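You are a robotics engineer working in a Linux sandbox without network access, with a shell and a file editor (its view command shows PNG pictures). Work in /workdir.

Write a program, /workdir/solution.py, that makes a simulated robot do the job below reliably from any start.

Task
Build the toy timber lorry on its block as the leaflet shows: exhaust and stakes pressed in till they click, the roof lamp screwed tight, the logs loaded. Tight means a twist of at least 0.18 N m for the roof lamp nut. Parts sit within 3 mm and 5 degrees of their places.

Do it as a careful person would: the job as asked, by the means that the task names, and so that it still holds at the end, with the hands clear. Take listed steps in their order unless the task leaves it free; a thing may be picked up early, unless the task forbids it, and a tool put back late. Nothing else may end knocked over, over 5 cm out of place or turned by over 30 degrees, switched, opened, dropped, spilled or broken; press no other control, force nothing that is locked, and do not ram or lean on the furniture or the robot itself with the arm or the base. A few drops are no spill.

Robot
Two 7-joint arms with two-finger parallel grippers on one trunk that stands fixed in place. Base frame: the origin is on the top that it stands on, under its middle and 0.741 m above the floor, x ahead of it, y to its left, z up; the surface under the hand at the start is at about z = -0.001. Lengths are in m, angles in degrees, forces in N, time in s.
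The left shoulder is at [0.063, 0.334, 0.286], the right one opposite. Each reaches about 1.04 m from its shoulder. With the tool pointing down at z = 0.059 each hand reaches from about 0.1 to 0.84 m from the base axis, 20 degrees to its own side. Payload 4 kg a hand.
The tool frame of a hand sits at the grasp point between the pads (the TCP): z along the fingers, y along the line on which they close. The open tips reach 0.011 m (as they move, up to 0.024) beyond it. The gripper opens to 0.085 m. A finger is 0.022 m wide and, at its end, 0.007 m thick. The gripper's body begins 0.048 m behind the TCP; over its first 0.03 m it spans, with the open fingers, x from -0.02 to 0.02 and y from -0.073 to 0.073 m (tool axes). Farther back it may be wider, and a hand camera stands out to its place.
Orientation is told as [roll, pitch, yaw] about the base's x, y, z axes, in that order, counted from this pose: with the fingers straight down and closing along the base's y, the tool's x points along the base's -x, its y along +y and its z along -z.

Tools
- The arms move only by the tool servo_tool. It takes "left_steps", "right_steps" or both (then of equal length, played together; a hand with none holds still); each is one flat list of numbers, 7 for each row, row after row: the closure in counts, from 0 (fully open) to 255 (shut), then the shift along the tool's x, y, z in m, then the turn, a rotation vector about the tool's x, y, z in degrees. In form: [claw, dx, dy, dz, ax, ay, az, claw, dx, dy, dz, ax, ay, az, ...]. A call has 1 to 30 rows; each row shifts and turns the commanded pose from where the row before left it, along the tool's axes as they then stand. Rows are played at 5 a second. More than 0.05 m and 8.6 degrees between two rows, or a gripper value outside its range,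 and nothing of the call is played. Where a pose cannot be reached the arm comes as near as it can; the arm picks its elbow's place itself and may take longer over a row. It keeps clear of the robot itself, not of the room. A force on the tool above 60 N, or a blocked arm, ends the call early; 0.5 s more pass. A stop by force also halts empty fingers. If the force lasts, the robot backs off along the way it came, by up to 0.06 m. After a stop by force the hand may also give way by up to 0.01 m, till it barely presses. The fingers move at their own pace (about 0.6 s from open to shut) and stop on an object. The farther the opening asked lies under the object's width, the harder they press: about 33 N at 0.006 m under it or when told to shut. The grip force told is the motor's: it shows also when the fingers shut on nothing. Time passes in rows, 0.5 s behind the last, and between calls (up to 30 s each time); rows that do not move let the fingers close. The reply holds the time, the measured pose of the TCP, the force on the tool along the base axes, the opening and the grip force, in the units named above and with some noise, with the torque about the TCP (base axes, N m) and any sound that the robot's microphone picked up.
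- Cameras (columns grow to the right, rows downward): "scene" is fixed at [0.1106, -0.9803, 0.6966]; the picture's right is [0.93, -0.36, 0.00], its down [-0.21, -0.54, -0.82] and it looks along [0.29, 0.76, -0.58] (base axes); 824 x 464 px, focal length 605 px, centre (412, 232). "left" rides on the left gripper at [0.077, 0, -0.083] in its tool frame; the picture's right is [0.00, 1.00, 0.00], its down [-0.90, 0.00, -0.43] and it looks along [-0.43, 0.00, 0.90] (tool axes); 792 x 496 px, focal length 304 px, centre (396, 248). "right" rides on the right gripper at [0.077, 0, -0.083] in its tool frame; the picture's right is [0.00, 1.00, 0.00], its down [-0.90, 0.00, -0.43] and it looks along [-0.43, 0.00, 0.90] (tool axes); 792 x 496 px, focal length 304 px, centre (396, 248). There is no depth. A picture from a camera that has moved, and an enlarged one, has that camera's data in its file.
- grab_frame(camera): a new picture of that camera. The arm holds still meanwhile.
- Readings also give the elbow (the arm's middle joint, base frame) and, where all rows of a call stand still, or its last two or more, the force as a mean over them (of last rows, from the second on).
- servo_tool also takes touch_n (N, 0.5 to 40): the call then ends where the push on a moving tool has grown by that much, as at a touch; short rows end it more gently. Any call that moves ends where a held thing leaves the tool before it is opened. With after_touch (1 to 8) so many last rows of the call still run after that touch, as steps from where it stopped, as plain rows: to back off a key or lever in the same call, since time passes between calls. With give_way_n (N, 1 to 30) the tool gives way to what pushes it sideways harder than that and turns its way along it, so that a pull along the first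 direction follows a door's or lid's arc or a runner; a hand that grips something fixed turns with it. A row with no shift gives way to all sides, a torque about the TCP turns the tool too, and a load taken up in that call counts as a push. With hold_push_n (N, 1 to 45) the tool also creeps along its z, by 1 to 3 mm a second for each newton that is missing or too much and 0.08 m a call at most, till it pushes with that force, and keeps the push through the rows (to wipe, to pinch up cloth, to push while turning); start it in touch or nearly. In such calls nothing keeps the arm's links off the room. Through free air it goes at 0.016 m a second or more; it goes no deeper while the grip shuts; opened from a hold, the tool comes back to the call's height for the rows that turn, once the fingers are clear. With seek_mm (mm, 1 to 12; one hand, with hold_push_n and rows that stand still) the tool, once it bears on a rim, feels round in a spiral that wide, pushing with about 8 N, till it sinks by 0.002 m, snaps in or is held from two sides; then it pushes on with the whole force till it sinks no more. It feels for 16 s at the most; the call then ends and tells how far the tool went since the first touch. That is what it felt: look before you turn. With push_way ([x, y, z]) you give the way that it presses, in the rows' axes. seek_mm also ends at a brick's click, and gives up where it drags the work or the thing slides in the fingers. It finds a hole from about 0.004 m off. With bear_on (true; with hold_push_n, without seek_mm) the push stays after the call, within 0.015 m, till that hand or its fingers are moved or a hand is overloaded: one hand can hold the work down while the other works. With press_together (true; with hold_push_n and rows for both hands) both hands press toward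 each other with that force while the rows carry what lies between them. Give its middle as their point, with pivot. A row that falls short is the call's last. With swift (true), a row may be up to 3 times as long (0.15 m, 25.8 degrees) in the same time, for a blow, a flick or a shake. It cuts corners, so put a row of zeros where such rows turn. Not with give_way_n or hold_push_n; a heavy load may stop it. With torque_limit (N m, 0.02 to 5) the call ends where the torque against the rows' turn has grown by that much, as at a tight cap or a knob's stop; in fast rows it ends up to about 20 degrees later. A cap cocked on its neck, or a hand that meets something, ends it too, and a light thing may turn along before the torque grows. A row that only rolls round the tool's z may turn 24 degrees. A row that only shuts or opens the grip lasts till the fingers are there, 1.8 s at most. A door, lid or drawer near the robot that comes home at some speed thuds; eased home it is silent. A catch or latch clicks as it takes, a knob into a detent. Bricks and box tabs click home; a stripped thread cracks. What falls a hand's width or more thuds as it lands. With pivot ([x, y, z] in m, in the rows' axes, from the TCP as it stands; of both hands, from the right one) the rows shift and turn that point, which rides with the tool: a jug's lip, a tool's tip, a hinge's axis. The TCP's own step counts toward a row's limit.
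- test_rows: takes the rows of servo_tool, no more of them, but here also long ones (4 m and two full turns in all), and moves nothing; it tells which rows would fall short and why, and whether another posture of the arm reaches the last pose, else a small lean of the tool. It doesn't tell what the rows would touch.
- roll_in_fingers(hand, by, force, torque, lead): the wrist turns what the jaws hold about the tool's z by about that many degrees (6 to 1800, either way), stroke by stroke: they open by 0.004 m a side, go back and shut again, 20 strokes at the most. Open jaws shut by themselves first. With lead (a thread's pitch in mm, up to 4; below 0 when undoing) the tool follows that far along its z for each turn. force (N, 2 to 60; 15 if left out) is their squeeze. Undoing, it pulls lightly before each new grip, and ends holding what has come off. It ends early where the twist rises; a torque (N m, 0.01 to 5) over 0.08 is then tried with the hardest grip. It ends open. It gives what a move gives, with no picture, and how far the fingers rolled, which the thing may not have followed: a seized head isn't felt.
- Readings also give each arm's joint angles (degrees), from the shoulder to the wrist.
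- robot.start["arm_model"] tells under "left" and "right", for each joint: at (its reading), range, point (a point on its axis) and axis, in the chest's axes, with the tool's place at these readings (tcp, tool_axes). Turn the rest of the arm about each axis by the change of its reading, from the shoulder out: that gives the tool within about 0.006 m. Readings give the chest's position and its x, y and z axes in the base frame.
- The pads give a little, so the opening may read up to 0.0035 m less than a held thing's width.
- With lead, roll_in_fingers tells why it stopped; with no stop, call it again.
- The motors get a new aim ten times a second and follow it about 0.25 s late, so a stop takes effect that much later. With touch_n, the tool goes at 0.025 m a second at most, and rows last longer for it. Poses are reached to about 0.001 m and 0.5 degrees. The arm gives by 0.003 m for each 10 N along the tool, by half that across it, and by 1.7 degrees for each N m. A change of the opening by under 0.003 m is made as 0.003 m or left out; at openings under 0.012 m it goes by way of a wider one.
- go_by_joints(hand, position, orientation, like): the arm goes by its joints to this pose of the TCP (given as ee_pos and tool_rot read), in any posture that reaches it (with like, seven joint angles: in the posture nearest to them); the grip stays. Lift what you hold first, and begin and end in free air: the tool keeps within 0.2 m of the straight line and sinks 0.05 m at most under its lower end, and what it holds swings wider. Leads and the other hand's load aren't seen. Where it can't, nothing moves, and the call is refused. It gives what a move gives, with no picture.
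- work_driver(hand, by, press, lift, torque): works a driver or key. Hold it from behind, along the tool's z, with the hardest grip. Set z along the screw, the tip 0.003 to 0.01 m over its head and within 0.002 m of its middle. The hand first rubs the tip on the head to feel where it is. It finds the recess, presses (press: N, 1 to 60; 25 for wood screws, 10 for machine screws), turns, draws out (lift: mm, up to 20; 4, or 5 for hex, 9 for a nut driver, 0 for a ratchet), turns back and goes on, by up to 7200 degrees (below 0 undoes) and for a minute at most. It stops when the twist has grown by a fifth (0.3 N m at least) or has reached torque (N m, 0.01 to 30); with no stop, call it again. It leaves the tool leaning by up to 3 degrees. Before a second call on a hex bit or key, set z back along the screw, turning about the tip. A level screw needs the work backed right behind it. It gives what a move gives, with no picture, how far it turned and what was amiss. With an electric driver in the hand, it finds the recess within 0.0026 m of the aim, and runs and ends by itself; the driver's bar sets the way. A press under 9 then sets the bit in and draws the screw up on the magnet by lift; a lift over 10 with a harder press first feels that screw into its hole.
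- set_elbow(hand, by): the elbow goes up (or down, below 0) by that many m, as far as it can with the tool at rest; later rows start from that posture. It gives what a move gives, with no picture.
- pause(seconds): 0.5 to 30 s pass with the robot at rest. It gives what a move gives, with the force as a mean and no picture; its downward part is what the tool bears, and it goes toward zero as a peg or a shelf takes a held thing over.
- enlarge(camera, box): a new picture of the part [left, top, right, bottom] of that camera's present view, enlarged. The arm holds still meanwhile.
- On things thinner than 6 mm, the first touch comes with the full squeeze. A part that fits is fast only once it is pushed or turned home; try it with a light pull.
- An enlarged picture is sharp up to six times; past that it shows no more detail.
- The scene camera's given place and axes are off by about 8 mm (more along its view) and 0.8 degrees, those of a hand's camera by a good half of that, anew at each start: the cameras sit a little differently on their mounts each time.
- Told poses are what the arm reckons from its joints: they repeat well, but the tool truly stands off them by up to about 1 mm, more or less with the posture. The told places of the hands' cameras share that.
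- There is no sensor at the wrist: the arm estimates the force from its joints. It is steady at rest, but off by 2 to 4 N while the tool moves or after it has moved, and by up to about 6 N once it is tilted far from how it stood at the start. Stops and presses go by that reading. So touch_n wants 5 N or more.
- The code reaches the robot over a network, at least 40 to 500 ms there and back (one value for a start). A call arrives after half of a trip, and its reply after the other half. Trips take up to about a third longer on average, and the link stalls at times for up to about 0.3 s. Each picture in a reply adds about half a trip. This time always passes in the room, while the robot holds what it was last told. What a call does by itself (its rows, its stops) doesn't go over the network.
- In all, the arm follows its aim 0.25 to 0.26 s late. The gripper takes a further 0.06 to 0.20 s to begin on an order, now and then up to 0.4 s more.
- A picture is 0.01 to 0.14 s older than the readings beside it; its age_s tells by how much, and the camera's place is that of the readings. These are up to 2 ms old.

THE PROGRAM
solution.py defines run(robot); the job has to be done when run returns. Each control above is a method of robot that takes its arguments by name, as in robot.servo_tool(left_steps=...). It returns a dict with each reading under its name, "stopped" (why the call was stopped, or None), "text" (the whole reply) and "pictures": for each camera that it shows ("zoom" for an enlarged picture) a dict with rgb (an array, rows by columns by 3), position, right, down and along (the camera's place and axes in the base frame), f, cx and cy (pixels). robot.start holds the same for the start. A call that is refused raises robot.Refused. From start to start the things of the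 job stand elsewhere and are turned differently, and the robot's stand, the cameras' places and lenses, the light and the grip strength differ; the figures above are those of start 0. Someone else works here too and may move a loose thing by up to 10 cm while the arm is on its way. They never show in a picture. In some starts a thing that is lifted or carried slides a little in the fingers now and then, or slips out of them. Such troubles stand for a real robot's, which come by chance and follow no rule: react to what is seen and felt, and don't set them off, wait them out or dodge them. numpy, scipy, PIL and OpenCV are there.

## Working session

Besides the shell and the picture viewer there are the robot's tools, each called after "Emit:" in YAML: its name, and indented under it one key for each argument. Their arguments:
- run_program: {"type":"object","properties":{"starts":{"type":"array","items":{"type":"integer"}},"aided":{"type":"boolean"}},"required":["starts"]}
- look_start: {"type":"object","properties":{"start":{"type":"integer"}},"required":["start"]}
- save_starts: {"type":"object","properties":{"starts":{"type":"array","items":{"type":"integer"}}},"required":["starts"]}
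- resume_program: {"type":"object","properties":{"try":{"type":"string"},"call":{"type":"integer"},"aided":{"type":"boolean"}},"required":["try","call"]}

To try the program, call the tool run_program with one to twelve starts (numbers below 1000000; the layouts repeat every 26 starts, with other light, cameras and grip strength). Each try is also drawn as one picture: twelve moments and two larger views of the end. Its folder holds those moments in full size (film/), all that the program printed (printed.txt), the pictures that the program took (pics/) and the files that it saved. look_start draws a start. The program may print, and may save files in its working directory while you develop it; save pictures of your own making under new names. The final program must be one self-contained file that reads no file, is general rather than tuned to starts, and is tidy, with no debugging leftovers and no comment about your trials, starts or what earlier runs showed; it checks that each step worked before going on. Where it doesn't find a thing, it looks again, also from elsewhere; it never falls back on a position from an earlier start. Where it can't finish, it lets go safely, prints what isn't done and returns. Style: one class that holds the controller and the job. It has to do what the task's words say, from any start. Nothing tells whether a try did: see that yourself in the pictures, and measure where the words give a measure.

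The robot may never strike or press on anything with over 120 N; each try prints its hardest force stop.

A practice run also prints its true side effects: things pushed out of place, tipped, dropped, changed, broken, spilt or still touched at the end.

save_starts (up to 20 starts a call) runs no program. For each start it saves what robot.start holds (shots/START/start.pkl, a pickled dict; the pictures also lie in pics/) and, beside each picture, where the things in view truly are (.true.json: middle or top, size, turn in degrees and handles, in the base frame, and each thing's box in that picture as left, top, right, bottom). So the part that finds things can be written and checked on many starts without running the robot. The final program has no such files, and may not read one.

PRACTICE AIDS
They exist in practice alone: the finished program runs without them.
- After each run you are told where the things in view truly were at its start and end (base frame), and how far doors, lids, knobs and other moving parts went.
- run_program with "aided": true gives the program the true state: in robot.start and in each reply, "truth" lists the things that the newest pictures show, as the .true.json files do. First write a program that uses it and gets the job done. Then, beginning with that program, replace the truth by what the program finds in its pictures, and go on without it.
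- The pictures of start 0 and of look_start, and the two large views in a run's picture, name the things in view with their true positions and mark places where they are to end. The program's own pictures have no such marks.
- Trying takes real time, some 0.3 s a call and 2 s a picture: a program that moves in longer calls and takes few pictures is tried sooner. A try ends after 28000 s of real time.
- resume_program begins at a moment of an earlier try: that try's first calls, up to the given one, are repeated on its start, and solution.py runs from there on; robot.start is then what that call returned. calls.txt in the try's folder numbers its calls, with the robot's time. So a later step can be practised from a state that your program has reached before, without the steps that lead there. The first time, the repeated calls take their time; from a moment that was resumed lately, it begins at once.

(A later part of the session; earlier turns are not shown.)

```bash
cd /workdir; cat dev/src/50_board.py dev/src/55_grips.py
```

```text
# ---------------------------------------------------------------- finding things in pictures

def locate_board(views):
    """The rough pose of the green board, whichever way round, and how well the views bear it out."""
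    cell = 0.01
    ground = grid(np.arange(-0.2, 1.2, cell), np.arange(-0.9, 0.9, cell), [0.01])
    green, seen = np.zeros((2, len(ground)), np.float32)
    for view in views:
        visible = in_sight(view, ground)
        dark_green = np.log(colours_at(view, ground[visible]) + 3) @ (-1, 1.15, -0.3) + 0.725
        green[visible] += np.clip(dark_green / 0.08, -1, 1)
        seen[visible] += 1
    evidence = (green / np.maximum(seen, 1)).reshape(140, -1)
    around = grid(*[np.arange(-50, 51) * cell] * 2, [0])
    best = (-np.inf, None)
    for yaw in range(-180, 0, 3):
        beyond = (np.abs(apply(turn(Z, -yaw), around)[:, :2]) - BOARD_SIZE / 2).max(axis=1)
        kernel = np.select([beyond < -0.05, beyond < 0, beyond < 0.05], [0.25, 1, -1]).reshape(101, 101)
        scores = cv2.filter2D(evidence, -1, kernel / kernel[kernel > 0].sum(), borderType=cv2.BORDER_CONSTANT).ravel()
        scores[ground[:, 0] < 0.15] = -1
        if scores.max() > best[0]:
            best = (scores.max(), shift(*ground[scores.argmax()]) @ turn(Z, yaw))
    return best[::-1]


def best_match(shape, poses, shifts, views, slack, others=(), most=80):
    """The best of the poses, each tried with every shift, and its score."""
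    scores = np.array([match(shape, pose, shifts, views, slack, others, most) for pose in poses])
    i, j = np.unravel_index(scores.argmax(), scores.shape)
    return shift(*shifts[j]) @ poses[i], scores[i, j]


def square(reach, step, heights=(0,)):
    """Level shifts up to the reach, at each of the heights."""
    ticks = np.arange(-round(reach / step), round(reach / step) + 1) * step
    return grid(ticks, ticks, heights)


def fit_board(rough, views):
    fits = []
    for way in (0, 180):
        poses = [rough @ turn(Z, way + angle) for angle in range(-3, 4)]
        start = best_match(BOARD, poses, square(0.03, 5 * MM, (-0.01, 0, 0.01)), views, 5 * MM)[0]
        fits.append(fit(BOARD, start, views, [0.02, 0.02, 0.01, 0.01, 0.01, 2], reach=8 * MM))
    return max(fits, key=lambda found: found.share)


def fit_leaflet(board, views):
    """The leaflet leans back behind the board."""
    poses = [board @ shift(0, 0.21, -7 * MM) @ turn(Z, angle) @ turn(X, 60.4) for angle in range(-16, 17, 2)]
    start = best_match(LEAFLET, poses, square(0.09, 6 * MM), views, 5 * MM, most=120)[0]
    return fit(LEAFLET, start, views, [0.02, 0.02, 2 * MM, 1, 0.01, 3], reach=8 * MM, axes=board)


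def hues_at(view, points):
    return np.log(colours_at(view, points) + 3) @ HUES


def note_backdrop(view, board, others):
    """Notes in the view the hues of the board's green and of the table."""
    spots = square(0.6, 0.012)
    beyond = (np.abs(spots[:, :2]) - BOARD_SIZE / 2).max(axis=1)
    spots = apply(board, spots)
    seen = in_sight(view, spots, others)
    mat, table = (hues_at(view, spots[seen & part]) for part in (beyond < -0.01, (beyond > 0.02) & (beyond < 0.2)))
    usual = np.array([0.6, 0.27, 0.15])
    view.table = np.median(table, axis=0) if len(table) > 30 else None
    if len(mat) > 30:
        view.mat = np.median(mat[mat[:, 1] <= np.percentile(mat[:, 1], 40)], axis=0)
    else:
        view.mat = (np.median(np.log(view.rgb[::8, ::8] + 3), axis=(0, 1)) @ HUES if view.table is None else view.table) - usual
    view.table = view.mat + usual if view.table is None else view.table


def likeness(view, points, paints):
    """How likely it is, by the colour alone, that the view shows one of the paints at the points."""
    hues = hues_at(view, points) - view.mat
    classes = dict(PAINTS, mat=((0, 0, 0), (0.3, 0.04, 0.05)), table=(view.table - view.mat, (0.15, 0.04, 0.06)))
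    density = {name: (1 + (((hues - mean) / spread) ** 2).sum(axis=1) / 6) ** -4.5 / np.prod(spread)
               for name, (mean, spread) in classes.items()}
    own = sum(density[name] for name in paints if name in density)
    return own / (own + density["mat"] + density["table"] + 0.3 * sum(density.values()) - 0.3 * own + 0.3)


def resting(shape, face):
    """The shape's pose when it lies on that face, with its heart over the origin."""
    x, y, _ = apply(face, shape.heart)
    return shift(-x, -y, -apply(face, shape.box)[:, 2].min()) @ face


def footprint(shape, pose, cell):
    """A kernel that answers to the shape as seen from above, against a rim around it."""
    spots = square(shape.size * 1.3 + 0.02, cell)
    inside = np.uint8(np.isfinite(top_of([(shape, pose)], spots))).reshape(round(len(spots) ** 0.5), -1)
    rim = cv2.dilate(inside, np.ones((9, 9))) - cv2.dilate(inside, np.ones((3, 3)))
    return np.float32(inside / inside.sum() - 0.8 * rim / rim.sum())


def propose(kind, face, views, spots, others, most):
    """Rough poses at which the colours in the views suggest a part that lies on this face."""
    shape, rest = SHAPES[kind], resting(SHAPES[kind], face)
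    points = spots.reshape(-1, 3) + apply(rest, shape.heart) * Z
    paints = {"wheel set": ["tyre", "cream"], "cab": ["red", "cream"]}.get(kind, shape.paint[:1])
    total, count = np.zeros((2, len(points)), np.float32)
    for view in views:
        seen = in_sight(view, points, others)
        total[seen] += likeness(view, points[seen], paints)
        count[seen] += 1
    chances = (total / np.maximum(count, 1)).reshape(spots.shape[:2])
    cell = np.linalg.norm(spots[0, 1, :2] - spots[0, 0, :2])
    upright = kind in SPINS and abs(face[2, :3] @ SPINS[kind]) > 0.9
    yaws = [0] if upright else np.arange(0, 180, 6 if shape.size > 0.05 else 15)
    scores = np.array([cv2.filter2D(chances, -1, footprint(shape, turn(Z, yaw) @ rest, cell), borderType=cv2.BORDER_CONSTANT)
                       for yaw in yaws])
    best, found = scores.max(axis=0), []
    while len(found) < most and best.max() > 0.06:
        i, j = np.unravel_index(best.argmax(), best.shape)
        found.append((best[i, j], shift(*spots[i, j]), yaws[scores[:, i, j].argmax()], rest))
        best[np.linalg.norm(spots[..., :2] - spots[i, j, :2], axis=2) < np.clip(0.6 * shape.size, 0.02, 0.04)] = 0
    return found


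def colouring(shape, pose, views, others):
    """How well the colours in the views suit the shape at this pose, from 0 to 1."""
    chances = [np.zeros(1)]
    for view in views:
        eye, pixels = view.camera[:3, 3], project(view, apply(pose, shape.box))[0]
        rays = rays_through(view, grid(*np.linspace(pixels.min(axis=0), pixels.max(axis=0), 24).T))
        depth, solid = cast(shape, apply(inverse(pose), eye), rays @ pose[:3, :3], -0.5 * MM)
        points, paints = eye + rays[depth < 9] * depth[depth < 9, None], shape.paint[solid[depth < 9]]
        seen = in_sight(view, points, others)
        chances += [likeness(view, points[seen & (paints == paint)], [paint]) for paint in PAINTS if paint in paints]
    return np.concatenate(chances).mean()


def showing(views, shape, pose, most=3):
    """The views that show the shape best."""
    shown = [(in_sight(view, apply(pose, shape.box)).mean() * (1 + 0.2 * view.f / project(view, pose[:3, 3])[1] * MM), i)
             for i, view in enumerate(views)]
    return [views[i] for share, i in sorted(shown, reverse=True)[:most] if share > 0.3]


def examine(kind, proposal, views, others):
    """Fits a proposal to the edges, each way round, and rates it by edges and colours together."""
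    shape, (_, place, yaw, rest) = SHAPES[kind], proposal
    views = showing(views, shape, place @ turn(Z, yaw) @ rest)
    if not views:
        return None
    sides = np.ptp(apply(rest, shape.box)[:, :2], axis=0)
    upright = kind in SPINS and abs(rest[2, :3] @ SPINS[kind]) > 0.9
    ways = [0] if upright or kind in ("log", "wheel set") else range(0, 360, 90 if sides.max() < 1.4 * sides.min() else 180)
    turns = [0] if upright else np.arange(-3, 4) * (2 if shape.size > 0.1 else 4 if shape.size > 0.05 else 10)
    shifts = square(np.clip(0.25 * shape.size, 9 * MM, 0.024), 2.5 * MM)
    starts = [best_match(shape, [place @ turn(Z, yaw + way + angle) @ rest for angle in turns], shifts, views, 3 * MM, others)
              for way in ways]
    if max(score for _, score in starts) < 0.4:
        return None
    fits = [fit(shape, pose, views, [6 * MM, 6 * MM, 3 * MM, 8, 8, 10], others) for pose, score in starts
            if score > max(score for _, score in starts) - 0.12]
    best = max(fits, key=lambda found: found.support)
    best.colour = colouring(shape, best.pose, views, others)
    best.rating = best.share + 0.5 * min(best.colour, 0.5)
    return best


def detect(kind, count, views, spots, others, taken=(), hints=()):
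    """Up to so many parts of a kind, at the hinted poses or over a grid of spots, apart from the poses already taken."""
    shape, found = SHAPES[kind], []

    def apart(pose, poses):
        return all(np.linalg.norm(apply(pose, shape.heart) - apply(other, shape.heart)) > 0.012 for other in poses)

    for pose in hints:
        one = fit(shape, pose, showing(views, shape, pose) or views[:1], [3 * MM, 3 * MM, 0.3 * MM, 0.3, 0.3, 1], others)
        one.rating, one.hint = one.share + 0.5 * min(colouring(shape, one.pose, views, others), 0.5), 1
        if one.rating > 0.9 and apart(one.pose, taken) and len(found) < count:
            found.append(one)
    if len(found) == count:
        return found
    for faces, sure in ((RESTS[kind][:1], 1.0), (RESTS[kind][1:], 1.05)):
        proposals = [(face, proposal) for face in faces
                     for proposal in propose(kind, FACES[face], views, spots, others, count + len(taken) + 3)]
        for face, proposal in sorted(proposals, key=lambda pair: -pair[1][0])[:count + len(taken) + 3 * len(faces)]:
            if sum(one.rating > sure for one in found) >= count and proposal[0] < 0.7 * min(one.hint for one in found):
                break
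            one = examine(kind, proposal, views, others)
            if one and apart(one.pose, taken):
                one.rating, one.hint = one.rating - 0.03 * (face > 0), proposal[0]
                ranked, found = sorted(found + [one], key=lambda other: -other.rating), []
                for other in ranked:
                    if len(found) < count and apart(other.pose, [kept.pose for kept in found]):
                        found.append(other)
        if sum(one.rating > 1.0 for one in found) >= count and kind != "nut":
            break
    return [one for one in found if one.rating > 0.72]


# ---------------------------------------------------------------- grips and steps

# Where a part can be pinched: the point between the pads, the closing line, the width there, how far the fingertips
# may reach beyond the point (best first) and a cost. Lengths are in mm.
PINCHES = {
    "underframe": [((5, 0, 11), Y, 40, (6, 2), 0), ((-10, 0, 11), Y, 40, (6, 2), 0.7)],
    "wheel set": [((0, 37.85, 15), Y, 13.3, (5.5, 3.5), 0), ((0, 37.85, 0), X, 46, (4,), 6)],
    "deck": [((x, 0, 6), Y, 58, (3.5, 1.5), cost) for x, cost in ((16, 0), (21, 0.3), (11, 0.3))],
    "exhaust": [((0, 0, 38), Y, 14, (9, 2.5), 0)],
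    "bonnet": [((0, 0, 14), Y, 43.9, (5, 1, -3), 0), ((0.5, 0, 14), X, 44.9, (5, 1, -3), 2), ((0, 0, 13.9), Z, 27.8, (5, -3), 2)],
    "cab": [((0, 0, 32), Y, 57.2, (4, -3), 0), ((0, 0, 32), X, 53.3, (4, -3), 2), ((0, 0, 27), Z, 54, (3, -4), 2)],
    "nut": [((0, 0, 7.5), Y, 30, (5, 3), 0), ((0, 0, 10), Y, 30, (3,), 1)],
    "stake": [((0, 0, 33), Y, 12, (9, 2.5), 0)],
    "log": [((x, 0, 0), Y, 16.3, (5.3, 3), cost) for x, cost in ((0, 0), (-12, 1), (12, 1))],
}

# The leaflet's steps: the part, the part that takes it, its place on the block, and how deep it goes in (mm).
STEPS = ([("underframe", "block", (0, 0, 30), 9)] + [("wheel set", "underframe", (x, 0, 45), 14) for x in (72, -30, -82)]
         + [("deck", "underframe", (0, 0, 52), 77), ("exhaust", "deck", (9, -19, 54), 10), ("bonnet", "deck", (96, 0, 64), 9),
            ("cab", "deck", (45.5, 0, 64), 65), ("nut", "cab", (50, 0, 118), 11)]
         + [("stake", "deck", (x, y, 54), 10) for x, y in STAKE_HOLES]
         + [("log", "deck", place, 40) for place in ((-57, -8.4, 72.2), (-57, 8.4, 72.2), (-57, 0, 86.2))])
ORIGINS = {"block": (0, 0, 0), **{kind: place for kind, _, place, _ in STEPS}}
SOCKETS = {"stake": [shift(x * MM, -0.095, 2 * MM) for x in (185.5, 229.5, 273.5, 317.5)],
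           "exhaust": [shift(-0.3005, 0.1215, 2 * MM)]}


@lru_cache
def grips_of(kind):
    """The tool poses, in a part's own axes, at which it can be held, with their widths and costs."""
    grips = []
    for point, closing, width, reaches, cost in PINCHES[kind]:
        ahead = -X if closing is Z else -Z
        straight = pose_of(np.c_[np.cross(closing, ahead), closing, ahead], np.array(point) * MM)
        for tilt, flip, rank, aside in grid(range(0, 360, 15), (0, 180), range(len(reaches)), (0, -8, 8)):
            if aside == 0 or tilt % 90:
                pose = straight @ turn(Y, tilt) @ turn(Z, flip) @ shift(aside * MM, 0, reaches[rank] * MM - finger_reach(width * MM))
                grips.append((pose, width * MM, cost + 0.6 * rank + 1.5 * (aside != 0) + 0.4 * (tilt != 0)))
    return SimpleNamespace(**dict(zip(("poses", "widths", "costs"), map(np.array, zip(*grips)))))


@lru_cache
def symmetries(kind):
    """The turns that leave a part as it is."""
    spins = [turn(SPINS[kind], angle) for angle in range(0, 360, 10)] if kind in SPINS else [np.eye(4)]
    return np.array(spins + [spin @ turn(Z, 180) for spin in spins if kind in ("wheel set", "log")])


@lru_cache
def skin_of(kind):
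    """Points that outline a part."""
    shape = SHAPES[kind]
    return np.r_[shape.edge[evenly(len(shape.edge), 150)], shape.bulges[::4, :3]]


def levelled(kind, pose):
    """The same pose of a round part, spun so that one of its own axes lies level."""
    if kind not in SPINS or abs(pose[2, :3] @ SPINS[kind]) > 0.999:
        return pose
    across = X if SPINS[kind] is Y else Y
    second = np.cross(SPINS[kind], across)
    return pose @ turn(SPINS[kind], np.degrees(np.arctan2(-pose[2, :3] @ across, pose[2, :3] @ second)))


def look_alikes(kind, pose):
    """The poses that a part's outline alone does not tell from this one."""
    centre = shift(*SHAPES[kind].centre)
    if kind == "nut":
        turns = [np.eye(4), turn(Y, 180), turn(X, 180)]
    elif kind in ("bonnet", "cab"):
        turns = [turn(np.eye(3)[np.abs(pose[2, :3]).argmax()], angle) for angle in (0, 90, 180, 270)]
        turns = turns if abs(pose[2, 2]) > 0.7 else [np.eye(4), turn(X, 90), turn(X, 180), turn(X, 270), turn(Z, 90),
                                                     turn(Z, 180), turn(Z, 270), turn(Y, 180)]
    else:
        turns = [np.eye(4)] + [turn(Z, 180)] * (kind not in SPINS)
    return [pose @ centre @ one @ inverse(centre) for one in turns]


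def merged(placed):
    """One shape made of (shape, place) pairs."""
    whole = SimpleNamespace(**{name: np.concatenate([getattr(shape, name) for shape, _ in placed])
                               for name in ("half", "radial", "radius", "paint", "along")})
    whole.middle, whole.edge = (np.vstack([getattr(shape, name) + place for shape, place in placed]) for name in ("middle", "edge"))
    whole.bulges = np.vstack([shape.bulges + np.r_[place, np.zeros(11)] for shape, place in placed])
    return with_bounds(whole)
```

```bash
cd /workdir; cat dev/src/60_base.py
```

```text
# ---------------------------------------------------------------- the controller

HANDS = {"left": 1, "right": -1}
OPEN = 0.0853
PICTURE = np.array([792, 496])
SIGHT = np.array([-np.sin(np.radians(9)), 0, np.cos(np.radians(9))])


class Trouble(Exception):
    """A step went wrong; the job may try it again."""


class Unreached(Trouble):
    """The arm could not take up a pose."""


class LorryBuilder:
    def __init__(self, robot):
        self.robot, self.reading = robot, robot.start
        self.arms = {hand: make_arm(robot.start["arm_model"][hand], robot.start["chest position"]) for hand in HANDS}
        self.claws = dict.fromkeys(HANDS, 0)
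        self.told_mounts = {hand: inverse(self.tool(hand)) @ camera_of(robot.start["pictures"][hand]) for hand in HANDS}
        self.mounts = dict(self.told_mounts)
        self.lenses = {hand: robot.start["pictures"][hand]["f"] for hand in HANDS}
        self.parked = set()
        self.fixtures = [(STAND, np.eye(4)), (TABLE, shift(z=0.28))]
        self.things, self.held = [], None
        self.board, self.floor, self.avoided = None, [], []

    # ------------------------------------------------------------ readings and moves

    def command(self, name, **arguments):
        reply = getattr(self.robot, name)(**arguments)
        if "left_ee_pos" in reply:
            self.reading = reply
        self.log_call(name, arguments, reply)  #DBG
        return reply

    def tool(self, hand):
        roll, pitch, yaw = self.reading[hand + "_tool_rot"]
        return tool_pose(self.reading[hand + "_ee_pos"], yaw, pitch, roll)

    def width(self, hand):
        return self.reading[hand + "_width"]

    def joints(self, hand):
        return np.array(self.reading[hand + "_joint angles"], float)

    def set_fingers(self, hand, width):
        self.claws[hand] = int(np.clip(round(255 * (1 - width / OPEN)), 0, 255))
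        self.command("servo_tool", **{hand + "_steps": [self.claws[hand]] + [0] * 6})

    def follow(self, hand, poses, stride=0.035, swing=7.5, **options):
        """Moves the tool straight from pose to pose, in rows no longer than the stride, and tells why it stopped."""
        at, rows = self.tool(hand), []
        for pose in poses:
            metres, degrees = offset(pose, at)
            count = int(max(metres / stride, degrees / swing)) + 1
            step = difference(pose, at) / count
            for _ in range(count):
                at, row = nudged(at, step), inverse(at) @ nudged(at, step)
                rows.append([self.claws[hand], *row[:3, 3], *np.degrees(rotvec(row))])
        for first in range(0, len(rows), 30):
            reply = self.command("servo_tool", **{hand + "_steps": np.ravel(rows[first:first + 30]).tolist()}, **options)
            if reply["stopped"]:
                return reply["stopped"]
        return None

    def arrived(self, hand, goal, metres=4 * MM, degrees=2.0):
        return all(np.less(offset(self.tool(hand), goal), (metres, degrees)))

    def go_by_joints(self, hand, goal):
        angles = Rotation.from_matrix((goal @ DOWN)[:3, :3]).as_euler("xyz", degrees=True)
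        try:
            self.command("go_by_joints", hand=hand, position=goal[:3, 3].tolist(), orientation=angles.tolist(),
                         like=posture(self.arms[hand], goal)[0].tolist())
        except self.robot.Refused:
            self.log("go_by_joints refused")  #DBG
            pass

    def bodies(self, *without):
        """Everything known that stands about, as (shape, pose) pairs."""
        return self.fixtures + [(thing.shape, thing.pose) for thing in self.things
                                if thing is not self.held and all(thing is not other for other in without)]

    def room_for(self, hand, tool, width, bodies, load=None, far=0.03):
        """The least gap that the hand, its forearm and a load, given in the tool's axes, leave to the bodies."""
        model = hand_model(round(width / MM))
        elbow, wrist = elbow_and_wrist(self.arms[hand], tool)
        links = np.r_[np.linspace(apply(tool, -0.24 * Z), wrist, 3), np.linspace(wrist, elbow, 7)[1:5]]
        own = model.points if load is None else np.r_[model.points, load]
        radii = np.r_[model.radii, np.zeros(len(own) - len(model.radii)), np.full(len(links), 0.05)]
        return clearance(np.r_[apply(tool, own), links], radii, bodies, far)

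    def route(self, hand, goal):
        """Poses that lead over everything in the way to above the goal, or None."""
        arm, start = self.arms[hand], self.tool(hand)
        first, last = posture(arm, [start, goal])[0]
        first[6] += 360 * round((self.joints(hand)[6] - first[6]) / 360)
        count = int(max(np.abs(last - first).max() / 6.5, offset(goal, start)[0] / 0.03)) + 2
        poses = [start] + [forward(arm, joints) for joints in np.linspace(first, last, count)[1:-1]] + [goal]
        heights = np.linspace(start[2, 3], goal[2, 3], count)
        load = None if self.held is None else apply(self.held.in_hand, skin_of(self.held.kind))
        bodies = self.bodies()

        def room(i):
            return self.room_for(hand, raised(poses[i], heights[i] - poses[i][2, 3]), self.width(hand), bodies, load)

        for i in range(1, count - 1):
            while room(i) < 0.02 and heights[i] < 0.55:
                heights[i] += 0.015
        if heights.max() >= 0.55:
            return None
        heights = np.maximum(heights, np.maximum(np.r_[heights[1:], 0], np.r_[0, heights[:-1]]))
        heights = np.minimum(np.maximum.accumulate(heights), np.maximum.accumulate(heights[::-1])[::-1])
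        return [raised(pose, height - pose[2, 3]) for pose, height in zip(poses, heights)]

    def travel(self, hand, goal):
        """Takes the hand to a pose in free air, with the other hand out of the way."""
        self.park(next(other for other in HANDS if other != hand))
        self.parked.discard(hand)
        self.fly(hand, goal)

    def fly(self, hand, goal):
        path = self.route(hand, goal)
        if path:
            self.follow(hand, path)
        self.check_hold(hand)
        if not path or not self.arrived(hand, path[-1], 10 * MM, 4):
            self.log("fly by joints", path is None, offset(self.tool(hand), goal))  #DBG
            self.follow(hand, [raised(self.tool(hand), max(0.33 - self.tool(hand)[2, 3], 0))])
            path = [raised(goal, max(0.33 - goal[2, 3], 0))]
            self.go_by_joints(hand, path[-1])
            if not self.arrived(hand, path[-1], 10 * MM, 4):
                raise Unreached("the arm does not get there")
        if not self.arrived(hand, goal):
            self.follow(hand, [goal], 0.02)
        self.check_hold(hand)
        if not self.arrived(hand, goal, 6 * MM, 3):
            raise Unreached("the arm does not get there")

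    def park(self, hand):
        if hand not in self.parked:
            self.fly(hand, tool_pose((0.3, 0.6 * HANDS[hand], 0.36), 180 + 45 * HANDS[hand]))
            self.parked.add(hand)

    # ------------------------------------------------------------ pictures

    def enlarge(self, hand, left, top, wide):
        wide = min(wide, PICTURE[0])
        size = PICTURE * wide / PICTURE[0]
        corner = np.clip((left, top), 0, PICTURE - size)
        return self.command("enlarge", camera=hand, box=np.r_[corner, corner + size].tolist())["pictures"]["zoom"]

    def photograph(self, hand, points=None):
        """A view from the hand's camera, enlarged so far that it just shows the points."""
        if points is None:
            picture = self.enlarge(hand, 172, 0, 448)
        else:
            lens = SimpleNamespace(camera=self.tool(hand) @ self.mounts[hand], f=self.lenses[hand], middle=PICTURE / 2)
            pixels = np.clip(project(lens, points)[0], 0, PICTURE)
            size = PICTURE * max((np.ptp(pixels, axis=0) / PICTURE).max(), 1 / 6)
            picture = self.enlarge(hand, *(pixels.min(axis=0) + pixels.max(axis=0) - size) / 2, size[0])
        tool = camera_of(picture) @ inverse(self.told_mounts[hand])
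        view = make_view(picture, tool @ self.mounts[hand], [(hand_model(round(self.width(hand) / MM)), tool)])
        view.tool = tool
        if self.floor:
            note_backdrop(view, self.board, self.fixtures[:2])
        self.log_view(hand, picture, view)  #DBG
        return view

    def settle(self):
        self.command("pause", seconds=0.6)

    def calibrate(self, hand):
        """Finds how the camera truly sits on the hand from the look of the finger pads."""
        self.set_fingers(hand, 0.079)
        self.settle()
        picture = self.enlarge(hand, 216, 215, 360)
        self.log_pads(hand, picture)  #DBG
        self.told_mounts[hand] = inverse(self.tool(hand)) @ camera_of(picture)
        pads, view = pads_shape(self.width(hand)), make_view(picture, self.told_mounts[hand])
        shifts = grid(*[np.arange(-18, 19, 1.5) * MM] * 3)
        scores = match(pads, np.eye(4), shifts, [view], 1.2 * MM)
        fits = [fit(pads, shift(*shifts[i]), [view], [0.01] * 3 + [0.6] * 3, reach=2 * MM) for i in np.argsort(-scores)[:3]]
        best = max(fits, key=lambda found: found.share)
        self.log("pads", hand, difference(best.pose, np.eye(4)) * ([1e3] * 3 + [57.3] * 3), best.share, scores.max())  #DBG
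        self.mounts[hand] = inverse(best.pose) @ self.told_mounts[hand]

    def viewpoint(self, target, span, way=-Z, hands=HANDS):
        """A hand and a tool pose whose camera sees the target from the span, as nearly along the way as can be."""
        angles = grid((-25, 0, 25), (-35, -20, -5, 9, 25, 40), range(0, 360, 15))
        tools = np.tile(np.eye(4), (len(angles), 1, 1))
        tools[:, :3, :3] = Rotation.from_euler("xyz", angles, degrees=True).as_matrix() @ DOWN[:3, :3]
        sights = tools[:, :3, :3] @ SIGHT
        tools[:, :3, 3] = target - span * sights - tools[:, :3, :3] @ self.mounts["left"][:3, 3]
        options = []
        for hand in hands:
            joints, margin = posture(self.arms[hand], tools)
            cost = (np.degrees(np.arccos(np.clip(sights @ way, -1, 1))) / 12 + np.abs(joints - self.joints(hand)).max(axis=1) / 90
                    + strain(joints, margin) + 0.5 * (hand in self.parked))
            options += [(cost[i], hand, i) for i in np.flatnonzero(margin > 6)]
        bodies = self.bodies()
        for _, hand, i in sorted(options):
            eye = target - span * sights[i]
            if self.room_for(hand, tools[i], self.width(hand), bodies) > 0.02 and not any(
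                    cast(shape, apply(inverse(pose), eye), (target - eye)[None] @ pose[:3, :3])[0][0] < 1 - 0.05 / span
                    for shape, pose in bodies if shape is not TABLE):
                return hand, tools[i]
        raise Trouble("no place to look from")

    def look_at(self, target, span, points=None, **wishes):
        hand, tool = self.viewpoint(target, span, **wishes)
        self.travel(hand, tool)
        self.settle()
        return self.photograph(hand, points)

    # ------------------------------------------------------------ the survey

    def wake(self):
        """Lifts both hands above everything and sets up their cameras."""
        for hand in HANDS:
            self.follow(hand, [raised(self.tool(hand), max(0.36 - self.tool(hand)[2, 3], 0))])
        for hand in sorted(HANDS, key=lambda h: -HANDS[h] * self.tool(h)[1, 3]):
            self.park(hand)
            self.calibrate(hand)

    def overview(self):
        """Views of the whole board and the table around it, from high up."""
        first = [make_view(picture, camera_of(picture)) for name, picture in self.robot.start["pictures"].items()]
        for view, name in zip(first, self.robot.start["pictures"]):
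            if name in HANDS:
                view.covers = [(hand_model(85), view.camera @ inverse(self.told_mounts[name]))]
        views, aims = [], []
        for _ in range(12):
            self.board, score = locate_board(first + views + views)
            self.log("board", self.board[:3, 3], np.degrees(rotvec(self.board)), score)  #DBG
            spots = [spot for spot in apply(self.board, grid((-0.32, 0, 0.32), (-0.14, 0.14), [0]))
                     if all(np.linalg.norm(spot - aim) > 0.07 for aim in aims)]
            if not spots:
                break
            aims.append(min(spots, key=lambda spot: np.linalg.norm(spot - (aims[-1] if aims else Y))))
            views.append(self.look_at(aims[-1], 0.5))
        return views

    def survey(self):
        """Finds the board, the leaflet and all the parts."""
        views = self.overview()
        board = fit_board(self.board, views)
        leaflet = fit_leaflet(board.pose, views)
        self.log("board", pp(board.pose), board.share, "leaflet", pp(inverse(board.pose) @ leaflet.pose), leaflet.share)  #DBG
        if board.share < 0.55:
            raise Trouble("the parts board is not to be seen")
        self.board = board.pose
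        self.floor = [(BOARD, self.board), (TABLE, raised(self.board, -BOARD_THICKNESS))]
        self.fixtures = [(STAND, np.eye(4)), (LEAFLET, leaflet.pose)] + self.floor
        for view in views:
            note_backdrop(view, self.board, self.fixtures[:2])
        for kind in COUNTS:
            self.discover(kind, views, self.ground(apply(self.board, corners((-0.62, -0.42, 0), (0.55, 0.45, 0)))))

    # ------------------------------------------------------------ keeping track of the parts

    def of_kind(self, kind):
        return [thing for thing in self.things if thing.kind == kind]

    def screens(self, *without):
        """The bodies that can hide something from a camera."""
        return [body for body in self.bodies(*without) if body[0] is not TABLE]

    def ground(self, around, cell=3 * MM):
        """A grid of spots on the table and the board that spans the given points."""
        xs, ys = (np.arange(low, high, cell) for low, high in zip(around.min(axis=0)[:2], around.max(axis=0)))
        spots = grid(xs, ys, [0.0])
        spots[:, 2] = np.minimum(top_of(self.floor, spots), self.board[2, 3])
        return spots.reshape(len(xs), len(ys), 3)

    def discover(self, kind, views, spots):
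        """Adds the parts of a kind that are missing, as far as the views show them."""
        known = [thing.pose for thing in self.of_kind(kind)]
        if len(known) < COUNTS[kind]:
            hints = [self.board @ socket for socket in SOCKETS.get(kind, [])]
            for one in detect(kind, COUNTS[kind] - len(known), views, spots, self.screens(), known, hints):
                self.things.append(SimpleNamespace(kind=kind, shape=SHAPES[kind], pose=one.pose, placed=False, clear=False))
                self.log("found", kind, pp(one.pose), "%.2f %.2f" % (one.share, one.rating), self.error(self.things[-1]))  #DBG

    def forget(self, thing):
        self.things = [other for other in self.things if other is not thing]

    def search(self, kind, near):
        """Looks for a missing part: about the given point first, then farther and farther around it."""
        count = len(self.of_kind(kind))
        ring = [turn(Z, angle)[:3, 0] for angle in (0, 90, 180, 270)]
        aims = [(near, 0.36, -Z), (near, 0.36, unit(0.5 * Y - Z)), (near, 0.36, unit(-0.5 * Y - Z))]
        aims += [(near + 0.2 * way, 0.42, -Z) for way in ring]
        aims += [(spot, 0.5, -Z) for spot in apply(self.board, grid((-0.42, -0.14, 0.14, 0.42), (-0.24, 0.16), [0]))]
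        views = []
        for aim, span, way in aims:
            aim = np.r_[aim[:2], self.board[2, 3]]
            try:
                views.append(self.look_at(aim, span, way=way))
            except Trouble:
                continue
            self.discover(kind, views[-3:], self.ground(aim + corners(-0.6 * span * np.ones(3), 0.6 * span * np.ones(3))))
            if len(self.of_kind(kind)) > count:
                return
        raise Trouble(f"the {kind} is nowhere to be seen")

    def repose(self, thing, pose):
        """The pose in which a loose part would stand in its socket or rest on level ground, if it does."""
        for socket in SOCKETS.get(thing.kind, []):
            if offset(pose, self.board @ socket)[0] < 8 * MM and pose[2, 2] > 0.95:
                return shift(*pose[:2, 3], (self.board @ socket)[2, 3])
        pose = levelled(thing.kind, pose)
        up = np.abs(pose[2, :3]).argmax()
        axis = np.cross(pose[:3, up] * np.sign(pose[2, up]), Z)
        heart = apply(pose, thing.shape.heart)
        pose = shift(*heart) @ turn(unit(axis), np.degrees(np.arcsin(np.linalg.norm(axis)))) @ shift(*-heart) @ pose
        body = apply(pose, grid(*np.linspace(thing.shape.low, thing.shape.high, 14).T))
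        under = top_of(self.bodies(thing), body)
        return raised(pose, under.max() - body[:, 2].min()) if np.ptp(under) < MM else None

    def refit(self, thing, views, reach=0.012):
        """Fits a loose part anew to close views and notes whether they settle which way round it lies."""
        shape, others, fits = thing.shape, self.screens(thing), []
        heart = apply(thing.pose, shape.heart)
        poses = [shift(*heart) @ turn(Z, angle * min(0.1 / shape.size, 4)) @ shift(*-heart) @ thing.pose for angle in range(-2, 3)]
        start = best_match(shape, poses, square(reach, 1.5 * MM, (-4 * MM, 0, 4 * MM)), views, 2 * MM, others)[0]
        start = fit(shape, start, views, [6 * MM] * 3 + [10] * 3, others, 3 * MM).pose
        for pose in [start] if thing.clear else look_alikes(thing.kind, levelled(thing.kind, start)):
            found = fit(shape, pose, views, [6 * MM] * 3 + [10] * 3, others, 2 * MM)
            resting_pose = self.repose(thing, found.pose)
            if resting_pose is not None:
                level = fit(shape, resting_pose, views, [6 * MM, 6 * MM, 0.3 * MM, 0.02, 0.02, 10], others, 2 * MM)
                found = level if level.share > found.share - 0.06 else found
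            fits.append(found)
        fits.sort(key=lambda found: -found.support)
        best, colour = fits[0], colouring(shape, fits[0].pose, views, others)
        self.log("refit", thing.kind, pp(best.pose), "share %.2f colour %.2f" % (best.share, colour), [round(f.support) for f in fits], self.error(thing, best.pose))  #DBG
        if best.share + 0.5 * min(colour, 0.5) < 0.72:
            return False
        thing.pose = levelled(thing.kind, best.pose)
        rivals = [found for found in fits[1:] if thing.kind != "nut" or found.pose[:3, 2] @ best.pose[:3, 2] < 0]
        thing.clear = thing.clear or not rivals or best.support - rivals[0].support > (4 if thing.kind == "nut" else 9)
        return True

    def around(self, thing, margin=0.02):
        return apply(thing.pose, corners(thing.shape.low - margin, thing.shape.high + margin))

    def lose(self, thing, near):
        self.forget(thing)
        self.search(thing.kind, near)

    def inspect(self, thing):
        """Looks at a part from several sides, until it is plain which way round it lies."""
        views = []
        for turns in (35, 200, 110, 290):
            way = unit(-Z - 0.65 * unit(apply(thing.pose @ turn(Z, turns), X) * (1, 1, 0) - thing.pose[:3, 3] * (1, 1, 0)))
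            views.append(self.look_at(apply(thing.pose, thing.shape.heart), max(0.22, 2.6 * thing.shape.size),
                                      self.around(thing), way=way))
            if not self.refit(thing, views):
                self.lose(thing, thing.pose[:3, 3])
                raise Trouble(f"the {thing.kind} is not where it was")
            if thing.clear and len(views) > 1:
                return
        thing.clear = True
```

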